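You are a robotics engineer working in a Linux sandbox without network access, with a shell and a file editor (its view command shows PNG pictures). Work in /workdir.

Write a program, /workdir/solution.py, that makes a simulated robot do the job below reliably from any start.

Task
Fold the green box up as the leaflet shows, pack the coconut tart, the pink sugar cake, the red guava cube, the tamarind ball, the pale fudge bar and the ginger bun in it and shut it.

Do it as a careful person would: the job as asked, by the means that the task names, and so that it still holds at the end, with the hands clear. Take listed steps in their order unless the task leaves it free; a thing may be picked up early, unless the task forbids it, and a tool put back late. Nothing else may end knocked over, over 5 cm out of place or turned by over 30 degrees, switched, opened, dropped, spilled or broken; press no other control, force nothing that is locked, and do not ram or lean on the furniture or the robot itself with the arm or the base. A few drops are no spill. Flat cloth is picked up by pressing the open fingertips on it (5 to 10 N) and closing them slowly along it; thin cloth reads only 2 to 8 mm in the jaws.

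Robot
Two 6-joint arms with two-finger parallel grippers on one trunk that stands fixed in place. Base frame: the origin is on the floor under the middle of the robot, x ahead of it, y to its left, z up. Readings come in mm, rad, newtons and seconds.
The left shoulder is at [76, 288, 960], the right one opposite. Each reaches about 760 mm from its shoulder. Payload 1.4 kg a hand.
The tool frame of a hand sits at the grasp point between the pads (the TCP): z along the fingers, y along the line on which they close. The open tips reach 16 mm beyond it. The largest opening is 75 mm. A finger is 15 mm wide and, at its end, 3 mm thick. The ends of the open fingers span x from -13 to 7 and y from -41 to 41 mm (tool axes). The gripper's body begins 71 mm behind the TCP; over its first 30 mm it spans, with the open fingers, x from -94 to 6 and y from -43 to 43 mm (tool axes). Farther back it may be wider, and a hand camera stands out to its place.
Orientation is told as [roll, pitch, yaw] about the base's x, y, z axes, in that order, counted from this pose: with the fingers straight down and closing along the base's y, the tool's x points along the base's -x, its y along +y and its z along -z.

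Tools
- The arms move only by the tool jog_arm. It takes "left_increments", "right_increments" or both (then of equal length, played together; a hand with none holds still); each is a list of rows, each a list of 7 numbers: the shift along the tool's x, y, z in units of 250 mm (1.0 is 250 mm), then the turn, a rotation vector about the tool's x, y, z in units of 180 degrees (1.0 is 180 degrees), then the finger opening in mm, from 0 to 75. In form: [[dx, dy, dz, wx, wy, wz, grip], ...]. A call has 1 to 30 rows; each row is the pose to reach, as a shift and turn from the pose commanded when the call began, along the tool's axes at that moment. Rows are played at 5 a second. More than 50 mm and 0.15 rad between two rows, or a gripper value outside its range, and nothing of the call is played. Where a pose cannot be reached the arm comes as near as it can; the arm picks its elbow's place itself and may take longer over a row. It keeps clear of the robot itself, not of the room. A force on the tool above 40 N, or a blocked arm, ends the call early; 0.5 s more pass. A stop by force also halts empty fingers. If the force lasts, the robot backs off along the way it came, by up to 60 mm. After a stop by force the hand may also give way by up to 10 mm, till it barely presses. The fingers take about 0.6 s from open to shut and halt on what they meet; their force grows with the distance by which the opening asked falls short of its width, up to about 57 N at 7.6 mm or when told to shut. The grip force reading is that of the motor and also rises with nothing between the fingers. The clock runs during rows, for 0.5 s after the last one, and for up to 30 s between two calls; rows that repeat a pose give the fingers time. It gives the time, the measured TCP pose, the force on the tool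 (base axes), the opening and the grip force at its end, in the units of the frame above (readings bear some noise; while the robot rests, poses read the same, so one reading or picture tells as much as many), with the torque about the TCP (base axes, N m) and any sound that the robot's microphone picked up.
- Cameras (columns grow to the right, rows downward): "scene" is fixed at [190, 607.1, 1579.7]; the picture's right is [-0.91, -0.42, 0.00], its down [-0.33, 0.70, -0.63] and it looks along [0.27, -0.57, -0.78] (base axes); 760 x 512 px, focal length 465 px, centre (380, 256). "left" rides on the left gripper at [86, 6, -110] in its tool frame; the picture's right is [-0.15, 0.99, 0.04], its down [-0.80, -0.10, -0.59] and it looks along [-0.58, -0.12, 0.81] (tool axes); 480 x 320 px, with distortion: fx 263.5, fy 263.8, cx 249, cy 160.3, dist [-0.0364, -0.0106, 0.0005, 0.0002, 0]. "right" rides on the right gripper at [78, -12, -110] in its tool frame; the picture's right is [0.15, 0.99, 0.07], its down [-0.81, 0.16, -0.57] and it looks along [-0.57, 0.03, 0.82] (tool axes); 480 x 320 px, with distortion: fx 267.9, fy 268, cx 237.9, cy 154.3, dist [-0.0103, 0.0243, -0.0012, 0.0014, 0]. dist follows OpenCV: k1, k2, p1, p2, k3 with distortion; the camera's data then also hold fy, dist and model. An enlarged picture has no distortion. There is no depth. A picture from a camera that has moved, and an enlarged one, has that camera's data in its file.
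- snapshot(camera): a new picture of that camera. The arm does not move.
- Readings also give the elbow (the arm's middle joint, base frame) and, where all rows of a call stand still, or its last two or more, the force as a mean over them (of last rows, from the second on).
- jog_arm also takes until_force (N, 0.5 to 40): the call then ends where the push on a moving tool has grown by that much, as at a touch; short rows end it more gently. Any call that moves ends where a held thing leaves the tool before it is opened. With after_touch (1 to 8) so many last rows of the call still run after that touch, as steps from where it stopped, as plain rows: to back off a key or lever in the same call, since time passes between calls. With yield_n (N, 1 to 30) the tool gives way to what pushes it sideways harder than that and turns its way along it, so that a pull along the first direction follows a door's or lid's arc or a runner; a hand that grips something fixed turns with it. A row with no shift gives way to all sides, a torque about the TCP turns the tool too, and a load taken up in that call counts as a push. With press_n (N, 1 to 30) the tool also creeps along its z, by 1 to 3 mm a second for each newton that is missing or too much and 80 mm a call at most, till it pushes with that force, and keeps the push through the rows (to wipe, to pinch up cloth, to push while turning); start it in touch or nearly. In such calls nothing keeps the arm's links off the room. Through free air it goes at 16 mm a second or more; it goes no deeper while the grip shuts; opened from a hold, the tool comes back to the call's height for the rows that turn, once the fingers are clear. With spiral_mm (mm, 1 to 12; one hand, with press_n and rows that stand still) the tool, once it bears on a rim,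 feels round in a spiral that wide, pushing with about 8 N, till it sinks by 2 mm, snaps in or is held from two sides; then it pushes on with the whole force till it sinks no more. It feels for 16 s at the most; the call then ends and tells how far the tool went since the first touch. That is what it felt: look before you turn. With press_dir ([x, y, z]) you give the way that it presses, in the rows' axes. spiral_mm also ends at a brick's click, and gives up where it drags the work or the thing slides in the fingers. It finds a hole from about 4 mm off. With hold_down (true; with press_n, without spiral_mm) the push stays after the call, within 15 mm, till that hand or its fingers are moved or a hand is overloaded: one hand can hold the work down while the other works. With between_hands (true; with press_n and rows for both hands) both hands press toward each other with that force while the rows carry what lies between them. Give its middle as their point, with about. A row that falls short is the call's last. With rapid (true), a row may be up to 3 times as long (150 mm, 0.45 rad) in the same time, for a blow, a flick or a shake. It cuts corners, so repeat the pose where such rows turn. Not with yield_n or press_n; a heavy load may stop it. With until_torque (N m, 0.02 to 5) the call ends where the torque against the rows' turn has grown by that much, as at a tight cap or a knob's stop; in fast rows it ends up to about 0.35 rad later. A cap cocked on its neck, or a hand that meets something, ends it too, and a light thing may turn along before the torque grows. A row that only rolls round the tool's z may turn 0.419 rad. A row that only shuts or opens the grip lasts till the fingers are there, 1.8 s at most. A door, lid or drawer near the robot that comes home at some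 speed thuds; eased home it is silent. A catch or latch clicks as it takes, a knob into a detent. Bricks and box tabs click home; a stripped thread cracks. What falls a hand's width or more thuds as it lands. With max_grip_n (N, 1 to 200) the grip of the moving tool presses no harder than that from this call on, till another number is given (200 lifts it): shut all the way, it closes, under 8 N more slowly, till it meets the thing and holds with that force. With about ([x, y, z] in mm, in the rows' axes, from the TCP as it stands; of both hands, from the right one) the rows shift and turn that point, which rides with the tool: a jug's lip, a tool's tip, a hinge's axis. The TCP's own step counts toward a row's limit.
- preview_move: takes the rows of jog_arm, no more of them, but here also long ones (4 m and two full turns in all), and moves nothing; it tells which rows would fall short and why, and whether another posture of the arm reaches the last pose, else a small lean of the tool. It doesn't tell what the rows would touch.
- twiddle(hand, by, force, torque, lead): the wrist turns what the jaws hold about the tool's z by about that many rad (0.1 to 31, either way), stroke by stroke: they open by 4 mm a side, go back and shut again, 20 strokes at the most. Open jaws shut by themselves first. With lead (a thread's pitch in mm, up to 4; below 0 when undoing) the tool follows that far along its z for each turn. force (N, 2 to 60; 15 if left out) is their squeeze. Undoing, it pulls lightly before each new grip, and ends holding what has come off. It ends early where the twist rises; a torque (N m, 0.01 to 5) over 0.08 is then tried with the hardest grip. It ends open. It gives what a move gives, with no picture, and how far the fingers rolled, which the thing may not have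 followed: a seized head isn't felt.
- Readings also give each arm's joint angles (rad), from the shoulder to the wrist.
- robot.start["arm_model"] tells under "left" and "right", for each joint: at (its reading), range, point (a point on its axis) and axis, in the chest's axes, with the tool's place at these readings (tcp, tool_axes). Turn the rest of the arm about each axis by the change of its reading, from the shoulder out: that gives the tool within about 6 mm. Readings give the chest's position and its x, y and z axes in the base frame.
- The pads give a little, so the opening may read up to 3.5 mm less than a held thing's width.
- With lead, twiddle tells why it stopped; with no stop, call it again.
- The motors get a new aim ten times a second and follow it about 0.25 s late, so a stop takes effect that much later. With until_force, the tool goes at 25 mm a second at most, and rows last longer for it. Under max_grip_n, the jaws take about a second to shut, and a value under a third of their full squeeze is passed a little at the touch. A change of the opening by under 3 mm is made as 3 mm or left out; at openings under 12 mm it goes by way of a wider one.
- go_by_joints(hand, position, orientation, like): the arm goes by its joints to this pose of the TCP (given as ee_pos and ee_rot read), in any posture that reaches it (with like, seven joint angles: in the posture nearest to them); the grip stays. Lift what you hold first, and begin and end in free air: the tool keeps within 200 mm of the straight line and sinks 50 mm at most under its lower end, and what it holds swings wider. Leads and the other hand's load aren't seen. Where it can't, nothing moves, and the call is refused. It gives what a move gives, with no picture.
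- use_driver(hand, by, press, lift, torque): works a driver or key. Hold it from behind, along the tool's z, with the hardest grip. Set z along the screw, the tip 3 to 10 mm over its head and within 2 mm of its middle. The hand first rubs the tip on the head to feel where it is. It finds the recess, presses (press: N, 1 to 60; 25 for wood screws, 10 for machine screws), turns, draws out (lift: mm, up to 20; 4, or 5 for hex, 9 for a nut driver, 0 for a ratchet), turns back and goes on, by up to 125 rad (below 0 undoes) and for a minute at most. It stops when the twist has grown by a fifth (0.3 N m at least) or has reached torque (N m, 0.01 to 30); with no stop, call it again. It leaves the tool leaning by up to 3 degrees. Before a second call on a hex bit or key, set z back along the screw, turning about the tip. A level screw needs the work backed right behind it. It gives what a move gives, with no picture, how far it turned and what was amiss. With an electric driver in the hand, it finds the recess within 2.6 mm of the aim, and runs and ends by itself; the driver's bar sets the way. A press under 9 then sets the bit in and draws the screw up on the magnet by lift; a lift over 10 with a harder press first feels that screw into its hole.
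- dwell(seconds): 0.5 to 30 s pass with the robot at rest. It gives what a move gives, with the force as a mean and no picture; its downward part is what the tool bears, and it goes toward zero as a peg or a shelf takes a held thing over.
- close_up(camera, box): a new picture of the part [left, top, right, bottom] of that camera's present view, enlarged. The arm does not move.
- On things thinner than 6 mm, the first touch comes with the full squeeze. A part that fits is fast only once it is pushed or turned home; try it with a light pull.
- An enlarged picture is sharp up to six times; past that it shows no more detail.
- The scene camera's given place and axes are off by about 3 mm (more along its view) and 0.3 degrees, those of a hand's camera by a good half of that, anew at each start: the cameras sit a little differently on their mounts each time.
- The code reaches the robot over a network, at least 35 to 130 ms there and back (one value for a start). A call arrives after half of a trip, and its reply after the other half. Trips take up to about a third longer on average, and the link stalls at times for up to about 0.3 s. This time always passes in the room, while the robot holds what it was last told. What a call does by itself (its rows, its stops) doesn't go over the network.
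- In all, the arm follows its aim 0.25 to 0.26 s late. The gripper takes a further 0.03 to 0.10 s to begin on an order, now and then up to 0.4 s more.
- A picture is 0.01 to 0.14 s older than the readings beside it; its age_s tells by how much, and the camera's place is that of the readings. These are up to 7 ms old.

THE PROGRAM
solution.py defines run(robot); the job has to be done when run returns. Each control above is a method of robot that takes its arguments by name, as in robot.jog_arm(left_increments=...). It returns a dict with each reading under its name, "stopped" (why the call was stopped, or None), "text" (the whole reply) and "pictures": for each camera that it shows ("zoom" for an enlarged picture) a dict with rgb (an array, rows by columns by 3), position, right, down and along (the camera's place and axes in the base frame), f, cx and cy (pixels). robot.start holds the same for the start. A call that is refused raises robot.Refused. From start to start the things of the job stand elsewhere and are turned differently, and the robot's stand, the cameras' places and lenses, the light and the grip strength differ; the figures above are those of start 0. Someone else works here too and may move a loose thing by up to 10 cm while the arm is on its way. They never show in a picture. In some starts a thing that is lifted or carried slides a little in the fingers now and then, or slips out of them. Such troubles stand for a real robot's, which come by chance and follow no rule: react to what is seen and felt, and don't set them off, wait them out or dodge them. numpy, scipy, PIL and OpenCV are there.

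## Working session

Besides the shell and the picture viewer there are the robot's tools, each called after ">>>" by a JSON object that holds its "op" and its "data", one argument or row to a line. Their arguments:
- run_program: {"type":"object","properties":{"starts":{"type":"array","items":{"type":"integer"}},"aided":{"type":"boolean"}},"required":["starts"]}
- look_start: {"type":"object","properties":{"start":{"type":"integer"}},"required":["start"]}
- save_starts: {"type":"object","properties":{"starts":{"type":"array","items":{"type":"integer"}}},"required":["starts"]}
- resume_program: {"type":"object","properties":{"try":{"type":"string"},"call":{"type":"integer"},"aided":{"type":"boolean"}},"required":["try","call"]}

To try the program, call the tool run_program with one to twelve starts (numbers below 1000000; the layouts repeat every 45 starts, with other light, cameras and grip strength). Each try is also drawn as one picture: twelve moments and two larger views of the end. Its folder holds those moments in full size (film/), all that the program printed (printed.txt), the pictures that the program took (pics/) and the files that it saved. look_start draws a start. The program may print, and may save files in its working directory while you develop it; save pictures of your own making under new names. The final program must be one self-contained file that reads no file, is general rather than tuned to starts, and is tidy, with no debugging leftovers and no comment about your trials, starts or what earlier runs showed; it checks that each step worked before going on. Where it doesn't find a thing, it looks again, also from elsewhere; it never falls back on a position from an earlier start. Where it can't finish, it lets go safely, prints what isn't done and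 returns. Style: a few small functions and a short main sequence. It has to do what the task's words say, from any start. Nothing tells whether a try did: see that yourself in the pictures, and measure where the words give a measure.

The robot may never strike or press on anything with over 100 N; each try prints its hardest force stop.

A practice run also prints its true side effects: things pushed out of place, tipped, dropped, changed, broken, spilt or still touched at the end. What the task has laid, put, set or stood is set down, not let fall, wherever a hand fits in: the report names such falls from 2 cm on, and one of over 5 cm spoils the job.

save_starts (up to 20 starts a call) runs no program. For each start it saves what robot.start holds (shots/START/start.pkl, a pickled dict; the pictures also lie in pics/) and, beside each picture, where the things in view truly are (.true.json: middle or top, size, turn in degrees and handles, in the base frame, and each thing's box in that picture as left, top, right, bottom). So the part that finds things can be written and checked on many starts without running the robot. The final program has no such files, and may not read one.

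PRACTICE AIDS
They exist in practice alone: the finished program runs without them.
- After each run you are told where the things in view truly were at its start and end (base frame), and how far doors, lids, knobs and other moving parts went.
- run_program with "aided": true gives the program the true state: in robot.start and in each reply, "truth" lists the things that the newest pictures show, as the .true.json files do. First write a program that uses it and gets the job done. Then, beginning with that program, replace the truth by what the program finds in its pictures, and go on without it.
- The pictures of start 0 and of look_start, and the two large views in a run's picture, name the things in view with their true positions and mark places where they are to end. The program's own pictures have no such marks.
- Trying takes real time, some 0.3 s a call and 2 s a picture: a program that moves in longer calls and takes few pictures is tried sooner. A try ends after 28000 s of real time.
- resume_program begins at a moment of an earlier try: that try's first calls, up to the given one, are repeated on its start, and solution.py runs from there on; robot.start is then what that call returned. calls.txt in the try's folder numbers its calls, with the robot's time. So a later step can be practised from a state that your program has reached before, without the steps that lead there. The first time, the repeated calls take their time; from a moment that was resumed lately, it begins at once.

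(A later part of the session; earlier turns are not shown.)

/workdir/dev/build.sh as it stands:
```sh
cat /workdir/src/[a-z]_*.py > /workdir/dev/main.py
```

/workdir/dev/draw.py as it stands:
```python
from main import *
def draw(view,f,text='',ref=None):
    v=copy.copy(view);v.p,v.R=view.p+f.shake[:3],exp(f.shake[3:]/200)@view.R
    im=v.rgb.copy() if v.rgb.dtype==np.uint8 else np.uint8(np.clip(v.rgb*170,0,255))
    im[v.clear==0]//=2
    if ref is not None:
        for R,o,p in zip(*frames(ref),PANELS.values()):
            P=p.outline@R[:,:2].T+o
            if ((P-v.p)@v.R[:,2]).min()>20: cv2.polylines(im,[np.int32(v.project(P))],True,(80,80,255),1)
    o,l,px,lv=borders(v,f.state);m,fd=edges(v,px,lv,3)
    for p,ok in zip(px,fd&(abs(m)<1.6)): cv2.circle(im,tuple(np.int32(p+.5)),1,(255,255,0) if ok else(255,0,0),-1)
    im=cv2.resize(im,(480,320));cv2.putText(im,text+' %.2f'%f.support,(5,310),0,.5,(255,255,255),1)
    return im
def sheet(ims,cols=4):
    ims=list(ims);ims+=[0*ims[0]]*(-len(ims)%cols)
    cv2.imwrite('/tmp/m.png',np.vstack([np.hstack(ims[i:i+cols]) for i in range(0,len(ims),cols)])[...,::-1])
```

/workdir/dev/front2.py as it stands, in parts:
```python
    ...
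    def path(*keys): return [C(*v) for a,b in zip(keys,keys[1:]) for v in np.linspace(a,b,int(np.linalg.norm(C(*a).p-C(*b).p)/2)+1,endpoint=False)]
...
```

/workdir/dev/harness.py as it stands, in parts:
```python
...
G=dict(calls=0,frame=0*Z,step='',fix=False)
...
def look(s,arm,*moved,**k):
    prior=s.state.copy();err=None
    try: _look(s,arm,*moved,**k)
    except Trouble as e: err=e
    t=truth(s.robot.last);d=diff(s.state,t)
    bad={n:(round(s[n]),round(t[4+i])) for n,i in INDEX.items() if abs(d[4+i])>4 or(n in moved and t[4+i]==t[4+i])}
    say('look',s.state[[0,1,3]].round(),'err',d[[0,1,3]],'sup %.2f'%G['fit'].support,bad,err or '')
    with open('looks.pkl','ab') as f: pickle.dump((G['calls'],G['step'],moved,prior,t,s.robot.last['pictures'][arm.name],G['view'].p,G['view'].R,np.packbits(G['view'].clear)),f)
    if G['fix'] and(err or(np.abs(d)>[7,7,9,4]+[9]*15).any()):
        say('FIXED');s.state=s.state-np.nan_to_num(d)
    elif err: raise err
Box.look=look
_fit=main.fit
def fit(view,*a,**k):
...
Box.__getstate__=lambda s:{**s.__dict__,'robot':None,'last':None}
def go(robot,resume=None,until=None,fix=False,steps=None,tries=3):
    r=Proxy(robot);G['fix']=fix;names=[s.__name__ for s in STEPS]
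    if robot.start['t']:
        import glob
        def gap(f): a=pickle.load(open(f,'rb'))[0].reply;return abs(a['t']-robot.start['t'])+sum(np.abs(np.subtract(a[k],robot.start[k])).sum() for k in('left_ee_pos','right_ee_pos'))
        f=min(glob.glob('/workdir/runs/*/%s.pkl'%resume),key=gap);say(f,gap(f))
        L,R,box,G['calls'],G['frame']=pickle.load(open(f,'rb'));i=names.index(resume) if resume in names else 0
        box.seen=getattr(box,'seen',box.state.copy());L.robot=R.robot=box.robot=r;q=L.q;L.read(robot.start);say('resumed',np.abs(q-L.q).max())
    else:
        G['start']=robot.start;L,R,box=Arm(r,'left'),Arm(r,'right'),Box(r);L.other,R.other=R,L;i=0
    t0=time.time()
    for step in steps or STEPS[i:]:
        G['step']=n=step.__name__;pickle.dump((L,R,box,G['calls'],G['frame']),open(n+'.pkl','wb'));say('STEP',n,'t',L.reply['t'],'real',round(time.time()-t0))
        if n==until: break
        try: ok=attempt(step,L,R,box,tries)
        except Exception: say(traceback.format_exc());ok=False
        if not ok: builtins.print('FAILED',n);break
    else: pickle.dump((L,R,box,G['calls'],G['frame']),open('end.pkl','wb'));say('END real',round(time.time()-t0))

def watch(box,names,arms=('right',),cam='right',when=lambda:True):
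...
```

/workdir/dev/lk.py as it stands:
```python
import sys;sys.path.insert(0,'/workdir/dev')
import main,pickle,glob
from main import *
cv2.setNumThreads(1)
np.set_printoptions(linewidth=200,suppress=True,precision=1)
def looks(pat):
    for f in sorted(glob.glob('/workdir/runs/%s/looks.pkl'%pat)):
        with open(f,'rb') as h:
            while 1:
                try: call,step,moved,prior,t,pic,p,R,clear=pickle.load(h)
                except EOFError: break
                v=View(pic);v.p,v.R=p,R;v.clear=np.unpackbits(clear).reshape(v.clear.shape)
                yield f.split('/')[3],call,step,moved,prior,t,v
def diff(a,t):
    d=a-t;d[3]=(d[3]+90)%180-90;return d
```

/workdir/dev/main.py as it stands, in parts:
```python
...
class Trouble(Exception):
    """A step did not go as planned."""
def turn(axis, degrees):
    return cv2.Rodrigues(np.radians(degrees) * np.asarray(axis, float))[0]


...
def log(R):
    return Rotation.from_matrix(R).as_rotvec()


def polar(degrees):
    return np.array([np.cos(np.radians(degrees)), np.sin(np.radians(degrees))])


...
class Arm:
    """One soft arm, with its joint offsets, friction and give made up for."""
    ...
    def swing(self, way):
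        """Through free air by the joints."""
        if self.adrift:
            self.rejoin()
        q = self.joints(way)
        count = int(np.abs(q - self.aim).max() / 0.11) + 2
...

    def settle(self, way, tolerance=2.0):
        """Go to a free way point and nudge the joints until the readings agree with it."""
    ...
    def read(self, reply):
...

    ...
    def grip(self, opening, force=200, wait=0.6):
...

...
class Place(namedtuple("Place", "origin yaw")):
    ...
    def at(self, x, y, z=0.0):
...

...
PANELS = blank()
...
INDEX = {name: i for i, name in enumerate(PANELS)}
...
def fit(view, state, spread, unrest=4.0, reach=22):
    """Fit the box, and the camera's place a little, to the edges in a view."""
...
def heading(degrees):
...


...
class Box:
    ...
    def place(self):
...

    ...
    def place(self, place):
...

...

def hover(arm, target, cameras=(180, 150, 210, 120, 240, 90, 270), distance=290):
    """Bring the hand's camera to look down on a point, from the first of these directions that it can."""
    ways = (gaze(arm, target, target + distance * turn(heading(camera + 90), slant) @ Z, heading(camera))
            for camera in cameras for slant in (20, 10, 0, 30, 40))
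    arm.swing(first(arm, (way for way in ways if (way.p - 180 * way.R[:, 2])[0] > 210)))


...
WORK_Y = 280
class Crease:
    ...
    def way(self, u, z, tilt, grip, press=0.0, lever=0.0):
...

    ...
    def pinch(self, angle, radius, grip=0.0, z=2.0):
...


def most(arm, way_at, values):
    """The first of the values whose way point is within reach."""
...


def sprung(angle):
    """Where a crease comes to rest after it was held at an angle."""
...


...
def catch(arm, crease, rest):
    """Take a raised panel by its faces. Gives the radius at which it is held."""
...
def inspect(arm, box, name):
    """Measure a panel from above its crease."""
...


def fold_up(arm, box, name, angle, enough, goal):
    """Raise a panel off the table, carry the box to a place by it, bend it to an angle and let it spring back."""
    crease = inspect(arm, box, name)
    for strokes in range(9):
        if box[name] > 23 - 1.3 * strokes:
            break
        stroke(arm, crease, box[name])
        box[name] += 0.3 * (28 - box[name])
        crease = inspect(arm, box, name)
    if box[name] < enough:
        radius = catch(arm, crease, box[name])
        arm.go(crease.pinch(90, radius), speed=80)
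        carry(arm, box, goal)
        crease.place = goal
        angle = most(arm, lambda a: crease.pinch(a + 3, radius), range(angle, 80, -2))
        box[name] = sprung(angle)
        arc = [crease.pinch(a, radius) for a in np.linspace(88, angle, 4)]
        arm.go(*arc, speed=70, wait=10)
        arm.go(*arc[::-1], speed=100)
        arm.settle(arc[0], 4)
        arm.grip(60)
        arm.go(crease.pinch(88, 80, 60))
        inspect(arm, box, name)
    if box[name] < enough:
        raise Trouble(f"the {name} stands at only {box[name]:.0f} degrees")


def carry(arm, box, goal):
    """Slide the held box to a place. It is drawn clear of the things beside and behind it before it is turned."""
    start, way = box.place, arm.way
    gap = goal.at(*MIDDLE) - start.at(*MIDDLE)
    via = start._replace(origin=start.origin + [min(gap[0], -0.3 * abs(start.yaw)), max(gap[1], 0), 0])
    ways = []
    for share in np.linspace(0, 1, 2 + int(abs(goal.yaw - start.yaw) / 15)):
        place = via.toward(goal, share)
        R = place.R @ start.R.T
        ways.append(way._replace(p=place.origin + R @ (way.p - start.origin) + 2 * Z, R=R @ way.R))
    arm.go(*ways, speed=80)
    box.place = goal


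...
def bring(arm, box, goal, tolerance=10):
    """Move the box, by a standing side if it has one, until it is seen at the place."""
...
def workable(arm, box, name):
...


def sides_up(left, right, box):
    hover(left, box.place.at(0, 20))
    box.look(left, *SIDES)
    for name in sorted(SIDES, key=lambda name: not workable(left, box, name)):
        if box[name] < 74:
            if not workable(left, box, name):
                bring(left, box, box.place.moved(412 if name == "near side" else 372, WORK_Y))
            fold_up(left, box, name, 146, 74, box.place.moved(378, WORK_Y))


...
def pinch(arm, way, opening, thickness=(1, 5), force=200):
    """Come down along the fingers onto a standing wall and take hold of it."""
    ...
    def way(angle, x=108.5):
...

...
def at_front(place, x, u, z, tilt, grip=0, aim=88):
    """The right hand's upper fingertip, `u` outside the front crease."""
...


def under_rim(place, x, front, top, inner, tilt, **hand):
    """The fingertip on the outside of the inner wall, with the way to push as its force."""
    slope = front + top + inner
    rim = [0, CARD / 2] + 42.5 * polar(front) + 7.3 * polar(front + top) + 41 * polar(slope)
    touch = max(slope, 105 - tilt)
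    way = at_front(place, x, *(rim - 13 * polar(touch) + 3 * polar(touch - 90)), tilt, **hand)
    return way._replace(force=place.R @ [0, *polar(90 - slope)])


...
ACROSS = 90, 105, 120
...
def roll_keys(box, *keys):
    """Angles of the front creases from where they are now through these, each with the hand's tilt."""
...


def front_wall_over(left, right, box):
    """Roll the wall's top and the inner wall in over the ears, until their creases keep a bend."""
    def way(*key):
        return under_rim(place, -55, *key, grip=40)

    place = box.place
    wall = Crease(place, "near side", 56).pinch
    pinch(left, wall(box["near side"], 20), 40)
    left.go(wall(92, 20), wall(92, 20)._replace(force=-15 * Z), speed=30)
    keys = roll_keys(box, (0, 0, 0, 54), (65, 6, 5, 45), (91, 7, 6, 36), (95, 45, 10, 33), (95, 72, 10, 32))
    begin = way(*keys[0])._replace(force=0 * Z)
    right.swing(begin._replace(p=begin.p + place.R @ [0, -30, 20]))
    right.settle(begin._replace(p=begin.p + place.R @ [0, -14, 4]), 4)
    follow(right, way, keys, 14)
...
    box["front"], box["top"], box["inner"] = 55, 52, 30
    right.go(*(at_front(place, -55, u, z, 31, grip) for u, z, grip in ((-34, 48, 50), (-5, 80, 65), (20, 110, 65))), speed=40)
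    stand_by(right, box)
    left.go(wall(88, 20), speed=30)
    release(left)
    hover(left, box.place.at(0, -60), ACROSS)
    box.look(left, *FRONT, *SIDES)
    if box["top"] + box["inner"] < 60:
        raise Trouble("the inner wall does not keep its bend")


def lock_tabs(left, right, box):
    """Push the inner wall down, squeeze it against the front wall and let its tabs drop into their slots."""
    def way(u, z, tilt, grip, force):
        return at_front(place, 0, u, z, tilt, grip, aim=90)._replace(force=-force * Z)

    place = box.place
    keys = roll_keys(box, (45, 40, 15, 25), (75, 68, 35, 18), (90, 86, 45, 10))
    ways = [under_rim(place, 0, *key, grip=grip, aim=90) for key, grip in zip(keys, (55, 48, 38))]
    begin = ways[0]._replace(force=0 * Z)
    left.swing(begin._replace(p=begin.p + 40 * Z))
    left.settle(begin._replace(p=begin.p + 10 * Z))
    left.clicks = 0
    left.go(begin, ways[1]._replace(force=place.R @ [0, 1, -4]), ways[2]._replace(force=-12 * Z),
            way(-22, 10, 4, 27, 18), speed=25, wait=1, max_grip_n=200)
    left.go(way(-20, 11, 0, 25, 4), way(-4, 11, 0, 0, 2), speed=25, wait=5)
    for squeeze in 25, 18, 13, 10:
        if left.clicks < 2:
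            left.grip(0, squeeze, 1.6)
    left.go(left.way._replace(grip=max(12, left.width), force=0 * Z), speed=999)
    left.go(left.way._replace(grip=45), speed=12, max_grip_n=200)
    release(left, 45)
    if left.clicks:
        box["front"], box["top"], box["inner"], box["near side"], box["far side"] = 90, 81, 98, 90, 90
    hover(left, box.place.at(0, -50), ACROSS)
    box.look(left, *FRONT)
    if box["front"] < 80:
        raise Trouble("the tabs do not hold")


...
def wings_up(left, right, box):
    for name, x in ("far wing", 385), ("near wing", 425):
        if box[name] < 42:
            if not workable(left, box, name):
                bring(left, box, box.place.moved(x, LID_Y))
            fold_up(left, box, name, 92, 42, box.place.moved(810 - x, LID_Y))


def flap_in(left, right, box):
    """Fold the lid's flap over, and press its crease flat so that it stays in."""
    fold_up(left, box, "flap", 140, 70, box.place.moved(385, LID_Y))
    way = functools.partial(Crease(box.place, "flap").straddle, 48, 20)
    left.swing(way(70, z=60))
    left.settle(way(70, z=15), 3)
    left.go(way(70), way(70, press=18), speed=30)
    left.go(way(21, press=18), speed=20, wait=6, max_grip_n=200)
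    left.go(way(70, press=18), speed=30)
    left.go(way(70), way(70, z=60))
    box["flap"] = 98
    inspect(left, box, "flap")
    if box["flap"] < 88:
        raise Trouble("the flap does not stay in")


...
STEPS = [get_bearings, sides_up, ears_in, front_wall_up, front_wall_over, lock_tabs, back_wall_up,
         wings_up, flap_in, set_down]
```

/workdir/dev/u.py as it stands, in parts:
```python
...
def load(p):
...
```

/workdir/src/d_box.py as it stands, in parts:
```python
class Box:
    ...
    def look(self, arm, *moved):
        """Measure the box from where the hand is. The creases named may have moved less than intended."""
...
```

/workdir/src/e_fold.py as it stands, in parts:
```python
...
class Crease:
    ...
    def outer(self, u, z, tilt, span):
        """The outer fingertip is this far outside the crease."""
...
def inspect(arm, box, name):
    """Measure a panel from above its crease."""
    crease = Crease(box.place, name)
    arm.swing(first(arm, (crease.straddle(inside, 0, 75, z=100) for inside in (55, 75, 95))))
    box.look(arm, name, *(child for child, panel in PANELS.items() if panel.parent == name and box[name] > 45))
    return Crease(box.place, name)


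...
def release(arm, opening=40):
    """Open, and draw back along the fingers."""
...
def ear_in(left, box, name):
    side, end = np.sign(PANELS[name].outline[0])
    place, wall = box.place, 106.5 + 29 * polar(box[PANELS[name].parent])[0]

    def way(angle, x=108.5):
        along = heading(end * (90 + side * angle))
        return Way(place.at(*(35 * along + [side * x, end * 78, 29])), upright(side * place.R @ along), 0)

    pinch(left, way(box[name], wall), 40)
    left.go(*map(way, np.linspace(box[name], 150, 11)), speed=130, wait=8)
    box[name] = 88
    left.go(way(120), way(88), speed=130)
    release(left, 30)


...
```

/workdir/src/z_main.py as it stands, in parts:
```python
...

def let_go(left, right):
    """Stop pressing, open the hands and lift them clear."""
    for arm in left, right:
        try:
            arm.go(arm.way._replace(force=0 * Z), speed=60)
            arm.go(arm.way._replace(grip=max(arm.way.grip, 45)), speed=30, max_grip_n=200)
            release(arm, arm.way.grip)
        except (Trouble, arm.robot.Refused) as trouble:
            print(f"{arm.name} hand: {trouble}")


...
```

View /tmp/m.png

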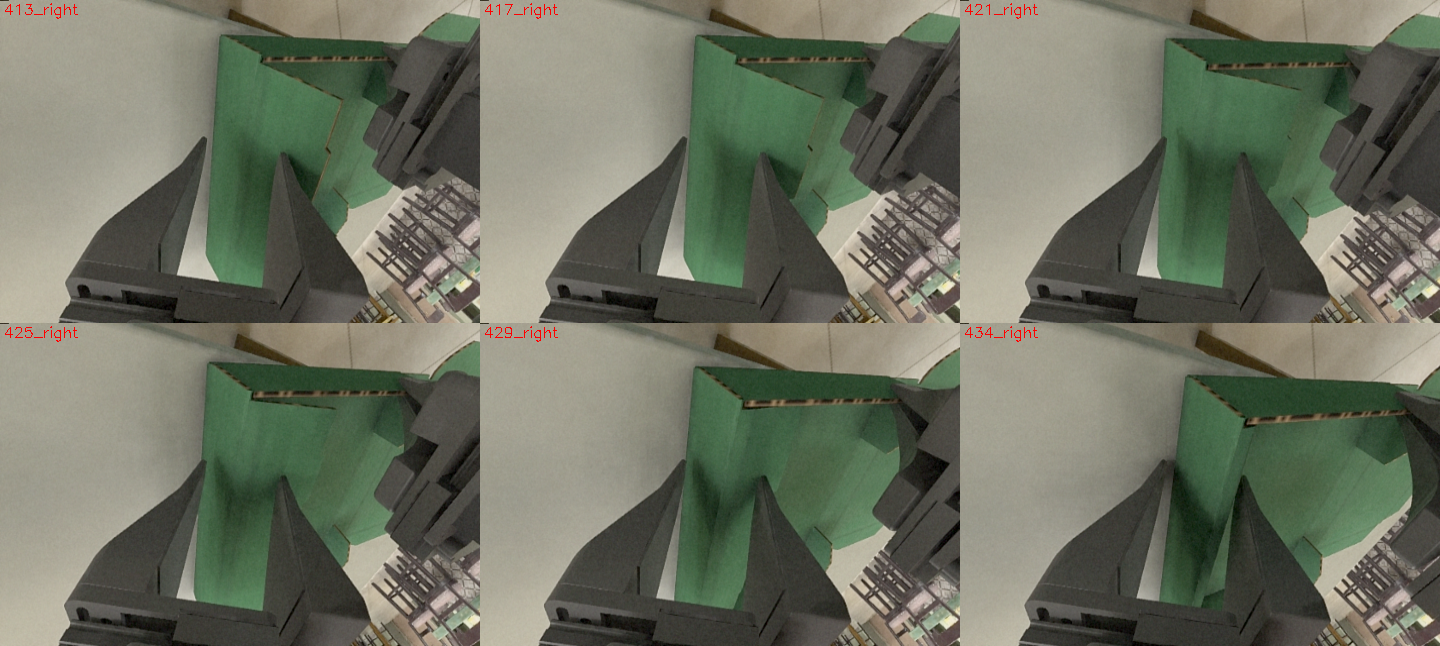

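```bash
cd /workdir && cat > /tmp/t.py <<'E'
import sys;sys.path.insert(0,'/workdir/dev')
from lk import *
from draw import *
ims=[]
for run,call,step,moved,prior,t,v in itertools.chain(looks('106_*'),looks('104_*')):
    spread=np.r_[10,10,0,4,[12 if n in moved else .3+1.5*(abs(prior[4+i])>5) for n,i in INDEX.items()]]
    tr=prior-np.nan_to_num(diff(prior,t))
    for g in prior,tr:
        f=fit(v,g,spread);print(call,g[5:8],f.state[5:8],f.state[[0,1,3]]-tr[[0,1,3]],f.support);ims.append(draw(v,f))
sheet(ims[::2]+ims[1::2],3)
E
python3 /tmp/t.py
```

```text
383 [55. 52. 30.] [49.9 47.7 26.2] [-3.6 -1.8  0.1] 0.528
383 [47.8 37.6 39.9] [49.1 37.2 39.4] [-2.7  0.2  0.1] 0.532258064516129
415 [47.8 37.6 39.9] [45.4 35.6 38.1] [-3.5  0.6 -1.3] 0.6790123456790124
415 [51.8 40.1 65.2] [50.7 37.5 67.1] [-1.1  3.1 -1.1] 0.8625954198473282
377 [55. 52. 30.] [49.1 57.8 37.8] [-5.6 -1.4  0.9] 0.7175925925925926
377 [59.6 32.8  1.5] [60.3 31.8 -0.1] [ 0.3 -2.7  0.7] 0.8095238095238095
```

View /tmp/m.png

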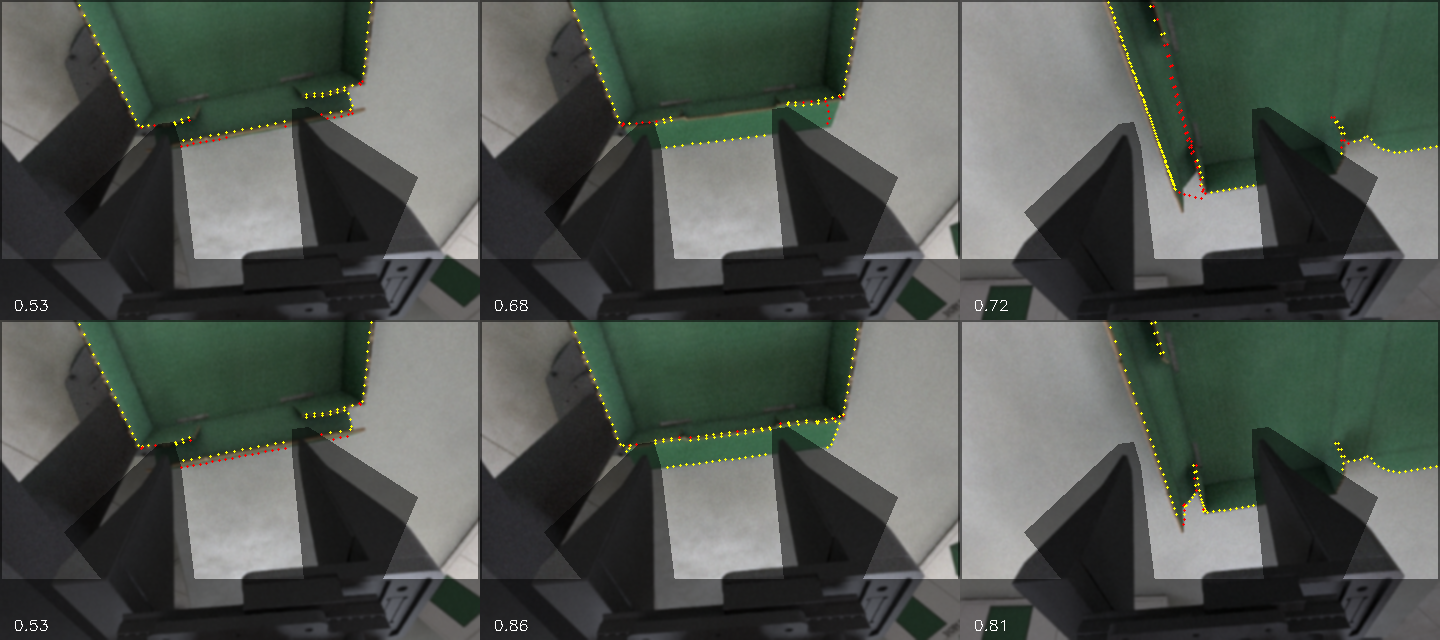

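```bash
cd /workdir && python3 - <<'E'
s=open('src/d_box.py').read()
s=s.replace("distance=290):","slant=20, distance=290):").replace('''turn(heading(camera + 90), slant) @ Z, heading(camera))
            for camera in cameras for slant in (20, 10, 0, 30, 40))''','''turn(heading(camera + 90), slant + more) @ Z, heading(camera))
            for camera in cameras for more in (0, -10, 10, -20, 20))''')
open('src/d_box.py','w').write(s)
s=open('src/e_fold.py').read()
s=s.replace("rim - 13 * polar(touch)","rim - 15 * polar(touch)")
a=s.index('    if box[name] < enough:\n        radius = catch');b=s.index('def carry(')
s=s[:a]+'''    for _ in range(2):
        if box[name] < enough:
            radius = catch(arm, crease, box[name])
            arm.go(crease.pinch(90, radius), speed=80)
            carry(arm, box, goal)
            crease.place = goal
            angle = most(arm, lambda a: crease.pinch(a + 3, radius), range(angle, 80, -1))
            box[name] = sprung(angle)
            arc = [crease.pinch(a, radius) for a in np.linspace(88, angle, 4)]
            arm.go(*arc, speed=70, wait=10)
            arm.go(*arc[::-1], speed=100)
            arm.settle(arc[0], 4)
            arm.grip(60)
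            arm.go(crease.pinch(88, 80, 60))
            crease, angle = inspect(arm, box, name), angle + 5
    if box[name] < enough - 8:
        raise Trouble(f"the {name} stands at only {box[name]:.0f} degrees")


'''+s[b:]
s=s.replace('''        if box[name] < 74:
            if not workable(left, box, name):
                bring(left, box, box.place.moved(412 if name == "near side" else 372, WORK_Y))
            fold_up(left, box, name, 146, 74, box.place.moved(378, WORK_Y))
''','''        lift_x, bend_x, enough = (412, 382, 79) if name == "near side" else (372, 393, 86)
        if box[name] < enough:
            if not workable(left, box, name):
                bring(left, box, box.place.moved(lift_x, WORK_Y))
            fold_up(left, box, name, 148, enough, box.place.moved(bend_x, WORK_Y))
''')
s=s.replace('fold_up(left, box, "flap", 140, 70,','fold_up(left, box, "flap", 140, 76,').replace("fold_up(left, box, name, 92, 42,","fold_up(left, box, name, 92, 45,")
s=s.replace('''    right.go(at_front(place, -55, -38, 34, 31, 40)._replace(force=-18 * Z),
             at_front(place, -55, -30, 20, 31, 40)._replace(force=-22 * Z), speed=15, wait=5)
    box["front"], box["top"], box["inner"] = 55, 52, 30
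''','''    right.go(*(at_front(place, -55, u, z, 31, 40)._replace(force=place.R @ [0, inward, -down])
               for u, z, inward, down in ((-36, 48, 3, 7), (-36, 38, 1, 12), (-33, 28, 0, 19))), speed=4, wait=4)
    box["front"], box["top"], box["inner"] = 52, 55, 28
''')
a=s.index('    keys = roll_keys(box, (45, 40, 15, 25)');b=s.index('    left.go(left.way._replace(grip=max(12')
s=s[:a]+'''    keys = roll_keys(box, (45, 40, 15, 25), (75, 68, 35, 18), (90, 86, 45, 10))
    ways = [under_rim(place, 0, *key, grip=grip, aim=90) for key, grip in zip(keys, (55, 48, 36))]
    begin = ways[0]._replace(force=0 * Z)
    left.swing(begin._replace(p=begin.p + place.R @ [0, -10, 40]))
    left.settle(begin._replace(p=begin.p + place.R @ [0, -5, 8]))
    left.clicks = 0
    left.go(begin, ways[1]._replace(force=place.R @ [0, 1, -3]), ways[2]._replace(force=-7 * Z),
            way(-20, 16, 4, 25, 9), way(-4, 14, 0, 0, 3), speed=25, wait=3, max_grip_n=200)
    for squeeze, tilt, force in (25, 0, 5), (20, 0, 18), (20, -12, 18), (200, 0, 10), (16, 0, 20), (20, -18, 20):
        if left.clicks < 2:
            left.go(way(-4, 14, tilt, 0, force), speed=25, wait=1.6, max_grip_n=squeeze)
    left.go(way(-4, 14, 0, 0, 0), speed=25)
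'''+s[b:]
s=s.replace('''    if left.clicks:
        box["front"], box["top"], box["inner"], box["near side"], box["far side"] = 90, 81, 98, 90, 90
''','''    box["inner"] = 62
    if left.clicks:
        box["front"], box["top"], box["inner"], box["near side"], box["far side"] = 90, 81, 98, 90, 90
''').replace("box.place.at(0, -60), ACROSS)","box.place.at(0, -85), ACROSS, slant=0)").replace("box.place.at(0, -50), ACROSS)","box.place.at(0, -85), ACROSS, slant=0)")
open('src/e_fold.py','w').write(s)
E
sh dev/build.sh; python3 dev/dry2.py 11
cat >> dev/harness.py <<'E'
def peek(box,names,funcs,cam=None):
    """log the true angles after each go() called straight from these functions"""
    on=[0];watch(box,names,('left','right'),cam,lambda:on[0]);_go=Arm.go
    def go(s,*a,**k):
        on[0]=sys._getframe(1).f_code.co_name in funcs
        try: _go(s,*a,**k)
        finally: on[0]=0
    Arm.go=go
import sys
E
cat > solution.py <<'E'
import sys
sys.path.insert(0,'/workdir/dev')
import harness,main
from main import *
def spy(L,R,box): harness.peek(box,('front','top','inner'),('front_wall_over','lock_tabs'))
def run(robot): harness.go(robot,steps=[spy]+STEPS,fix=True,tries=2)
E
cat > dev/lg.sh <<'E'
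# usage: lg.sh RUN START [from-step] [to-step]
sed -n "/STEP ${3:-get}/,/STEP ${4:-zzz}/p" /workdir/runs/$1_start$2/log.txt | grep -Ev "${5:-zzzz}" | sed -E "s/\. / /g;s/\.\]/]/g;s/ +/ /g;s/\[ /[/g;s/ \]/]/g;s/['{}():,]//g;s/ look//;s/ err//;s/sup 0//;s/near /n/g;s/far /f/g;s/the box does not look as it should/NOLOOK/;s/ f \[0 0 0\]//;s/ f 0 0 0//;s/ real [0-9]*//;s/the readings are from.*//" | tr '\n' '|'; echo
E
```

```text
get_bearings 44 {}
sides_up 91 {'z': (22, 'sides_up:783>fold_up:714')}
ears_in 46 {'z': (29, 'ears_in:842>hold_down:813'), 'hands': (33, 'ears_in:845>ear_in:830')}
front_wall_up 21 {}
front_wall_over 30 {'hands': (32, 'front_wall_over:943')}
lock_tabs 9 {}
back_wall_up 12 {}
wings_up 90 {}
flap_in 52 {'z': (34, 'flap_in:1025>fold_up:714')}
set_down 11 {}
```

>>> {"op": "run_program", "data": {
  "starts": [3,14],
  "aided": true
}}

```text
start 3: the program ran to its end; ended at 633 s after 310 calls; force stops 0; side effects: none; picture: runs/109_start3/film.png
truly, at the start (base frame, mm): green box middle [376.0, 155.0, 751.0], turned 4.0 degrees; coconut tart middle [526.0, -44.0, 764.0], turned 29.0 degrees; green box inside top [376.0, 157.0, 752.0], turned 4.0 degrees; pink sugar cake middle [627.0, -163.0, 764.0], turned 77.0 degrees; red guava cube middle [493.0, -156.0, 766.0], turned 115.0 degrees; tamarind ball middle [541.0, -110.0, 767.0], turned 178.0 degrees; pale fudge bar middle [462.0, -115.0, 764.0], turned 30.0 degrees; ginger bun middle [564.0, -185.0, 764.0], turned 91.0 degrees; green box left side middle [248.0, 146.0, 751.0], turned to 0.0 degrees (shut 90.0, open 0.0); green box left front ear middle [256.0, 41.0, 751.0], turned to 0.0 degrees (shut 90.0, open 0.0); green box front wall middle [383.0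, 52.0, 751.0], turned to -0.0 degrees (shut 90.0, open 0.0); green box wall top middle [385.0, 27.0, 751.0], turned to -0.0 degrees (shut 90.0, open 0.0); green box left back ear middle [241.0, 248.0, 751.0], turned to 0.0 degrees (shut 90.0, open 0.0); green box inner wall middle [387.0, 3.0, 751.0], turned to 0.0 degrees (shut 90.0, open 0.0); green box back wall middle [368.0, 258.0, 751.0], turned to -0.0 degrees (shut 90.0, open 0.0); baking tray middle [535.0, -133.0, 753.0], turned 42.0 degrees
truly, at the end (base frame, mm): green box middle [364.0, 272.0, 751.0], turned 4.0 degrees; coconut tart middle [526.0, -44.0, 764.0], turned 29.0 degrees; green box inside top [364.0, 274.0, 753.0], turned 4.0 degrees; pink sugar cake middle [627.0, -163.0, 764.0], turned 77.0 degrees; red guava cube middle [493.0, -156.0, 766.0], turned 115.0 degrees; tamarind ball middle [541.0, -110.0, 767.0], turned 178.0 degrees; pale fudge bar middle [462.0, -115.0, 764.0], turned 30.0 degrees; ginger bun middle [564.0, -185.0, 764.0], turned 91.0 degrees; green box right side middle [491.0, 281.0, 758.0], turned to 18.3 degrees (shut 90.0, open 0.0); green box right back ear middle [484.0, 383.0, 758.0], turned to 0.5 degrees (shut 90.0, open 0.0); green box right front ear middle [498.0, 176.0, 758.0], turned to 0.1 degrees (shut 90.0, open 0.0); green box back wall middle [357.0, 375.0, 751.0], turned to -0.0 degrees (shut 90.0, open 0.0); green box front wall middle [371.0, 169.0, 751.0], turned to 0.0 degrees (shut 90.0, open 0.0); green box right lid wing middle [469.0, 484.0, 751.0], turned to 0.3 degrees (shut 90.0, open 0.0); green box wall top middle [373.0, 144.0, 751.0], turned to -0.0 degrees (shut 90.0, open 0.0); leaflet middle [749.0, 279.0, 882.0], turned -84.0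 degrees
truly, parts that move: green box left side turns from 90 (shut) to 0 (open) degrees: 0 at the start, 0 to 131.9 on the way, 77.8 at the end; green box left front ear turns from 90 (shut) to 0 (open) degrees: 0 at the start, 0 to 0 on the way, -0 at the end; green box front wall turns from 90 (shut) to 0 (open) degrees: -0 at the start, -0 to 0.2 on the way, 0 at the end; green box wall top turns from 90 (shut) to 0 (open) degrees: -0 at the start, -0 to -0 on the way, -0 at the end; green box left back ear turns from 90 (shut) to 0 (open) degrees: 0 at the start, 0 to 0 on the way, 0 at the end; green box inner wall turns from 90 (shut) to 0 (open) degrees: 0 at the start, 0 to 0 on the way, -0 at the end; green box back wall turns from 90 (shut) to 0 (open) degrees: -0 at the start, -0.2 to 0.2 on the way, -0 at the end; green box right side turns from 90 (shut) to 0 (open) degrees: 0 at the start, 0 to 42.3 on the way, 18.3 at the end
FAILED sides_up

start 14: the program ran to its end; ended at 685 s after 331 calls; force stops 0; side effects: none; picture: runs/109_start14/film.png
truly, at the start (base frame, mm): green box middle [464.0, 297.0, 737.0], turned -10.0 degrees; coconut tart middle [483.0, -5.0, 750.0], turned -5.0 degrees; green box inside top [464.0, 299.0, 738.0], turned -10.0 degrees; pink sugar cake middle [421.0, -9.0, 751.0], turned -67.0 degrees; red guava cube middle [515.0, -72.0, 753.0], turned 156.0 degrees; tamarind ball middle [467.0, -114.0, 755.0], turned -103.0 degrees; pale fudge bar middle [563.0, -117.0, 750.0], turned 143.0 degrees; ginger bun middle [507.0, -195.0, 752.0], turned 134.0 degrees; green box left front ear middle [319.0, 217.0, 737.0], turned to 0.0 degrees (shut 90.0, open 0.0); green box wall top middle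 [441.0, 171.0, 737.0], turned to -0.0 degrees (shut 90.0, open 0.0); green box inner wall middle [436.0, 147.0, 737.0], turned to 0.0 degrees (shut 90.0, open 0.0); green box front wall middle [445.0, 196.0, 737.0], turned to -0.0 degrees (shut 90.0, open 0.0); green box left side middle [338.0, 321.0, 737.0], turned to 0.0 degrees (shut 90.0, open 0.0); green box right front ear middle [571.0, 171.0, 737.0], turned to 0.0 degrees (shut 90.0, open 0.0); green box left back ear middle [356.0, 421.0, 737.0], turned to 0.0 degrees (shut 90.0, open 0.0); green box back wall middle [482.0, 399.0, 737.0], turned to -0.0 degrees (shut 90.0, open 0.0)
truly, at the end (base frame, mm): green box middle [395.0, 262.0, 737.0], turned -1.0 degrees; coconut tart middle [483.0, -5.0, 750.0], turned -5.0 degrees; green box inside top [395.0, 263.0, 738.0], turned -1.0 degrees; pink sugar cake middle [421.0, -9.0, 751.0], turned -67.0 degrees; red guava cube middle [515.0, -72.0, 753.0], turned 156.0 degrees; tamarind ball middle [467.0, -114.0, 755.0], turned -103.0 degrees; pale fudge bar middle [563.0, -117.0, 750.0], turned 143.0 degrees; green box inner wall middle [393.0, 109.0, 737.0], turned to 0.0 degrees (shut 90.0, open 0.0); green box wall top middle [393.0, 133.0, 737.0], turned to -0.0 degrees (shut 90.0, open 0.0); green box left front ear middle [311.0, 184.0, 762.0], turned to 88.1 degrees (shut 90.0, open 0.0); green box front wall middle [393.0, 158.0, 737.0], turned to -0.0 degrees (shut 90.0, open 0.0); green box right front ear middle [508.0, 156.0, 758.0], turned to -17.3 degrees (shut 90.0, open 0.0); green box left side middle [285.0, 263.0, 758.0], turned to 80.8 degrees (shut 90.0, open 0.0); baking tray middle [493.0, -80.0, 740.0], turned -147.0 degrees;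 green box left back ear middle [310.0, 342.0, 762.0], turned to 88.7 degrees (shut 90.0, open 0.0); green box back wall middle [397.0, 365.0, 737.0], turned to -0.0 degrees (shut 90.0, open 0.0)
truly, parts that move: green box left front ear turns from 90 (shut) to 0 (open) degrees: 0 at the start, -2.2 to 149.2 on the way, 88.1 at the end; green box wall top turns from 90 (shut) to 0 (open) degrees: -0 at the start, -0.1 to 0.1 on the way, -0 at the end; green box inner wall turns from 90 (shut) to 0 (open) degrees: 0 at the start, 0 to 0.7 on the way, 0 at the end; green box front wall turns from 90 (shut) to 0 (open) degrees: -0 at the start, -0.9 to 0.9 on the way, -0 at the end; green box left side turns from 90 (shut) to 0 (open) degrees: 0 at the start, 0 to 135.6 on the way, 80.8 at the end; green box right front ear turns from 90 (shut) to 0 (open) degrees: 0 at the start, -35.3 to 0 on the way, -17.3 at the end; green box left back ear turns from 90 (shut) to 0 (open) degrees: 0 at the start, -1.9 to 149.6 on the way, 88.7 at the end; green box back wall turns from 90 (shut) to 0 (open) degrees: -0 at the start, -0.4 to 1.9 on the way, -0 at the end
FAILED ears_in
```

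```bash
cd /workdir && for s in 3 14; do sh dev/lg.sh 109 $s sides zzz "(side|wing|flap)': \(-?[0-9]{1}, |(side|wing|flap)': \(1[0-9], |pinch w [12]"; done
```

```text
81 STEP sides_up t 185.2|90 [393 256 4] [7.9 12.2 0.9] .77  |90 FIXED|97 [402 269 4] [6.9 3.8 0.2] .82  |152 catch w 2.1 e [15 -5 10]|162 [383 280 0] [-1.7 1.6 0.4] .69 nside 78 77 nfront ear 0 0 nback ear 0 0 |167 catch w 2.1 e [8 -1 4]|177 [382 280 1] [-0.6 0.4 0.5] .68 nside 79 78 nfront ear 0 0 nback ear 0 0 |187 [373 282 0] [-0.2 0.3 0.4] .77  |249 [379 285 1] [-0.5 2.7 0.8] .73 fside 21 18 |257 catch w 0.0 e [-9 3 -10]|257 !! sides_up the fingers missed the panel|282 [376 279 4] [-0.7 2.6 0.2] .71 fside 21 19 |295 [378 279 4] [-0.4 2.5 0.2] .73 fside 23 21 |303 catch w 0.0 e [-7 1 1]|303 !! sides_up the fingers missed the panel|310 !! right hand the right hand cannot reach its work|
73 STEP sides_up t 153.9|127 catch w 2.3 e [16 3 12]|138 [383 278 1] [-1 -1.9 -0.4] .81 nside 81 81 nfront ear -1 -1 nback ear 0 -1 |198 catch w 0.0 e [0 1 -6]|198 !! sides_up the fingers missed the panel|208 FIXED|241 [379 278 1] [3.2 -1.1 0.4] .81 fside 20 19 |246 catch w 2.3 e [-6 -2 15]|261 [398 282 -0] [1.1 0.4 -0.4] .83 fside 85 85 ffront ear -1 -1 fback ear 1 -2 |265 catch w 2.0 e [-3 0 2]|276 [398 278 -1] [1.6 1.8 0.4] .76 fside 89 89 ffront ear -1 -17 fback ear 1 -18 |276 FIXED|276 STEP ears_in t 579.7|305 [396 276 -1] [0.4 0.9 -0.4] .77 nfront ear 88 88 nback ear 89 89 |309 pinch w 74.8 e [-2 -3 1]|309 !! ears_in the left hand cannot reach its work|319 [395 275 -1] [0.2 2.9 0.2] .73 nfront ear 88 88 nback ear 89 89 |323 pinch w 74.8 e [1 -1 -1]|323 !! ears_in the left hand cannot reach its work|
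```

```bash
cd /workdir && sh dev/lg.sh 109 3 sides | cut -d'|' -f15-40; sh dev/lg.sh 109 14 sides | cut -d'|' -f11-30; sed -n 247,260p runs/109_start3/calls.txt | tr '\n' ' '; python3 - <<'E'
import sys;sys.path.insert(0,'/workdir/dev')
import harness,pickle
for s in(3,14):
    L,R,box,*_=pickle.load(open(f'/workdir/runs/109_start{s}/sides_up.pkl','rb'));print(L.offset*1000,L.shift,box.state[:4],_)
E
```

```text
177 [382 280 1] [-0.6 0.4 0.5] .68 nside 79 78 nfront ear 0 0 nback ear 0 0 |181 pinch w 2.1 e [2 -1 0]|187 [373 282 0] [-0.2 0.3 0.4] .77  |189 [374 282 0] [0.6 0.2 0.1] .77 fside 1 1 |202 [375 283 0] [-0.3 1.3 0.5] .74 fside 8 7 |213 [376 284 1] [-0.9 1.7 0.7] .75 fside 12 11 |226 [377 284 0] [-0.9 1.9 0.5] .72 fside 14 13 |239 [378 284 1] [-1 2 0.6] .75 fside 18 16 |249 [379 285 1] [-0.5 2.7 0.8] .73 fside 21 18 |257 catch w 0.0 e [-9 3 -10]|257 !! sides_up the fingers missed the panel|267 [376 280 4] [1.1 4.2 -0.4] .78 nside 78 78 fside 16 15 |269 [377 278 4] [1.6 1.9 -0.2] .80 fside 17 15 |282 [376 279 4] [-0.7 2.6 0.2] .71 fside 21 19 |295 [378 279 4] [-0.4 2.5 0.2] .73 fside 23 21 |303 catch w 0.0 e [-7 1 1]|303 !! sides_up the fingers missed the panel|310 !! right hand the right hand cannot reach its work|
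150 [388 280 1] [2.2 -0.5 -0.2] .84 fside 5 7 |160 [391 279 1] [2.7 -0.6 -0.1] .81 fside 10 10 |170 [393 279 1] [2.9 -0 -0.1] .82 fside 13 13 |181 [395 279 1] [3.1 0.2 0.1] .83 fside 16 15 |192 [397 279 1] [2.9 -0.5 0.2] .81 fside 17 17 |198 catch w 0.0 e [0 1 -6]|198 !! sides_up the fingers missed the panel|208 [382 281 1] [11.8 2.2 -0.3] .82 nside 80 80 fside 15 14 |208 FIXED|210 [371 279 1] [1.5 -0.3 0.3] .80 fside 13 14 |221 [375 279 1] [2.7 -0.3 0.2] .81 fside 17 17 |231 [378 278 1] [3.6 -0.8 0.3] .83 fside 19 18 |241 [379 278 1] [3.2 -1.1 0.4] .81 fside 20 19 |246 catch w 2.3 e [-6 -2 15]|261 [398 282 -0] [1.1 0.4 -0.4] .83 fside 85 85 ffront ear -1 -1 fback ear 1 -2 |265 catch w 2.0 e [-3 0 2]|276 [398 278 -1] [1.6 1.8 0.4] .76 fside 89 89 ffront ear -1 -17 fback ear 1 -18 |276 FIXED|276 STEP ears_in t 579.7|285 pinch w 2.0 e [5 -2 0]
247 532.5 s jog_arm 248 533.5 s jog_arm 249 533.5 s snapshot 250 535.6 s jog_arm 251 537.2 s jog_arm 252 538.2 s jog_arm 253 539.1 s jog_arm 254 540.1 s jog_arm 255 541.0 s jog_arm 256 542.4 s jog_arm 257 544.0 s jog_arm 258 544.7 s jog_arm 259 547.7 s jog_arm 260 549.1 s jog_arm [-10.8  -1.7  -0.2 -46.2 -23.2  26. ] [-9.9  5.8  0.6] [377.  158.  749.4   4.3] [81, array([1., 3., 0.])]
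[-5.1 -1.8  1.  16.7 -4.7 40.7] [ 3.7  8.2 -2.9] [462.9 304.1 734.1 349.7] [73, array([-1.1,  7.1,  0. ])]
```

```bash
cd /workdir && cat > solution.py <<'E'
import sys
sys.path.insert(0,'/workdir/dev')
import harness,main
from main import *
def run(robot):
    robot.snapshot(camera='left')
E
ls runs/109_start3/pics | sed -n '1,4p;$p'; ls runs/109_start3/pics | grep png | tr '\n' ' ' | tail -c 300; cat dev/fold.py | sed -n '/def catch/,/^def [a-z]*(/p' | head -40
```

```text
000_left.json
000_left.png
000_right.json
000_right.png
338_left.png
103_scene.png 105_left.png 113_left.png 121_left.png 123_left.png 135_left.png 145_left.png 157_left.png 168_left.png 179_left.png 195_left.png 211_left.png 222_left.png 224_left.png 238_left.png 250_left.png 264_left.png 278_left.png 289_left.png 308_left.png 310_left.png 324_left.png 338_left.png def catch(arm, crease, width, rest):
    """Take a raised panel by its faces. Gives the radius at which it is held."""
    def outer(u, z, tilt, span):
        return crease.way(*([u, z] - polar(tilt) * span / 2), tilt, span)
    edge, top = width * polar(rest)
    tilt = most(arm, lambda t: outer(edge + 20, 4, t - 3, 50), range(int(np.clip(rest - 60, -25, 0)), 10, 3))
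    z = max(4, 3 + top / 2 + 17 * polar(tilt)[1])
    arm.swing(outer(edge + 25, top + 35, tilt, 55))
    arm.settle(outer(edge + 14, z + 6, tilt, 55))
    DEBUG("pre")
    arm.go(outer(edge + 8, z, tilt, 45), outer(0.65 * edge + 3, z, tilt, 20), speed=40)
    arm.go(outer(0.3 * edge, width / 2, tilt, 0), speed=999, wait=0.6, max_grip_n=200)
    DEBUG("catch")
    if not 1 < arm.width < 5:
        raise Trouble("missed")
    return (arm.pose()[0][2] - crease.hinge[2] - 2) / polar(tilt)[0]


def follow(arm, path, push, limit, ahead=4):
```

```bash
cd /workdir && python3 - <<'E'
s=open('src/e_fold.py').read()
a=s.index('    z = max(4, 3 + top / 2');b=s.index('    if not 1 < arm.width < 5:\n        raise Trouble("the fingers missed the panel")')
s=s[:a]+'''    z = max(0, 4 + 30 * polar(tilt)[1], top - 30)
    low, held = crease.outer(edge - 7, z, tilt, 13), crease.pinch(90 + tilt, crease.width - top + z - 4)
    arm.swing(crease.outer(edge + 20, top + 35, tilt, 55))
    arm.settle(crease.outer(edge + 16, z + 8, tilt, 55))
    arm.go(crease.outer(edge + 10, z, tilt, 50), crease.outer(edge, z, tilt, 32),
           low._replace(p=0.75 * low.p + 0.25 * held.p), speed=35)
    arm.go(held, speed=999, wait=0.8, max_grip_n=200)
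'''+s[b:]
s=s.replace('''    low, held = crease.outer(edge - 7, z, tilt, 13), crease''','''    low, held = crease.outer(max(edge - 7, 7), z, tilt, 13), crease''').replace("crease.outer(edge + 10, z, tilt, 50), crease.outer(edge, z, tilt, 32)","crease.outer(edge + 12, z, tilt, 50), crease.outer(max(edge, 14), z, tilt, 32)")
s=s.replace('''    box.look(arm, name, *(child for child, panel in PANELS.items() if panel.parent == name and box[name] > 45))
''','''    box.look(arm, name)
''')
s=s.replace('''    pinch(left, way(box[name], wall), 40)
    left.go(*map(way, np.linspace(box[name], 150, 11)), speed=130, wait=8)
''','''    angles = np.linspace(max(box[name], 0), 150, 11)
    pinch(left, way(angles[0], wall + 2), 50)
    left.go(*map(way, angles), speed=130, wait=8)
''')
open('src/e_fold.py','w').write(s)
s=open('src/d_box.py').read()
s=s.replace("distance=290","distance=265")
open('src/d_box.py','w').write(s)
s=open('src/z_main.py').read()
s=s.replace("def let_go(left, right):","def let_go(left, right, box):").replace("let_go(left, right)\n","let_go(left, right, box)\n").replace("            release(arm, arm.way.grip)\n","            if arm.way.p[2] < box.place.origin[2] + 110:\n                release(arm, arm.way.grip)\n")
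open('src/z_main.py','w').write(s)
s=open('dev/harness.py').read()
s=s.replace("    elif err: raise err\n","    elif err: raise err\n    L=arm if arm.name=='left' else arm.other;pickle.dump((L,L.other,s,G['calls'],G['frame']),open('at%d.pkl'%G['calls'],'wb'))\n")
s=s.replace("def go(robot,resume=None,","def go(robot,resume=None,at=None,").replace("%s.pkl'%resume)","%s.pkl'%('at%d'%at if at else resume))")
open('dev/harness.py','w').write(s)
E
sh dev/build.sh; python3 dev/dry2.py 3 | tr '\n' ' '
```

```text
get_bearings 44 {'plate': (26, 'get_bearings:602')} sides_up 97 {'z': (24, 'sides_up:785>fold_up:716'), 'plate': (21, 'fold_up:709>catch:681')} ears_in 46 {'z': (29, 'ears_in:845>hold_down:815'), 'hands': (33, 'ears_in:848>ear_in:833')} front_wall_up 21 {} front_wall_over 30 {'hands': (32, 'front_wall_over:946')} lock_tabs 9 {} back_wall_up 12 {} wings_up 90 {} flap_in 52 {'z': (34, 'flap_in:1028>fold_up:716')} set_down 11 {} 
```

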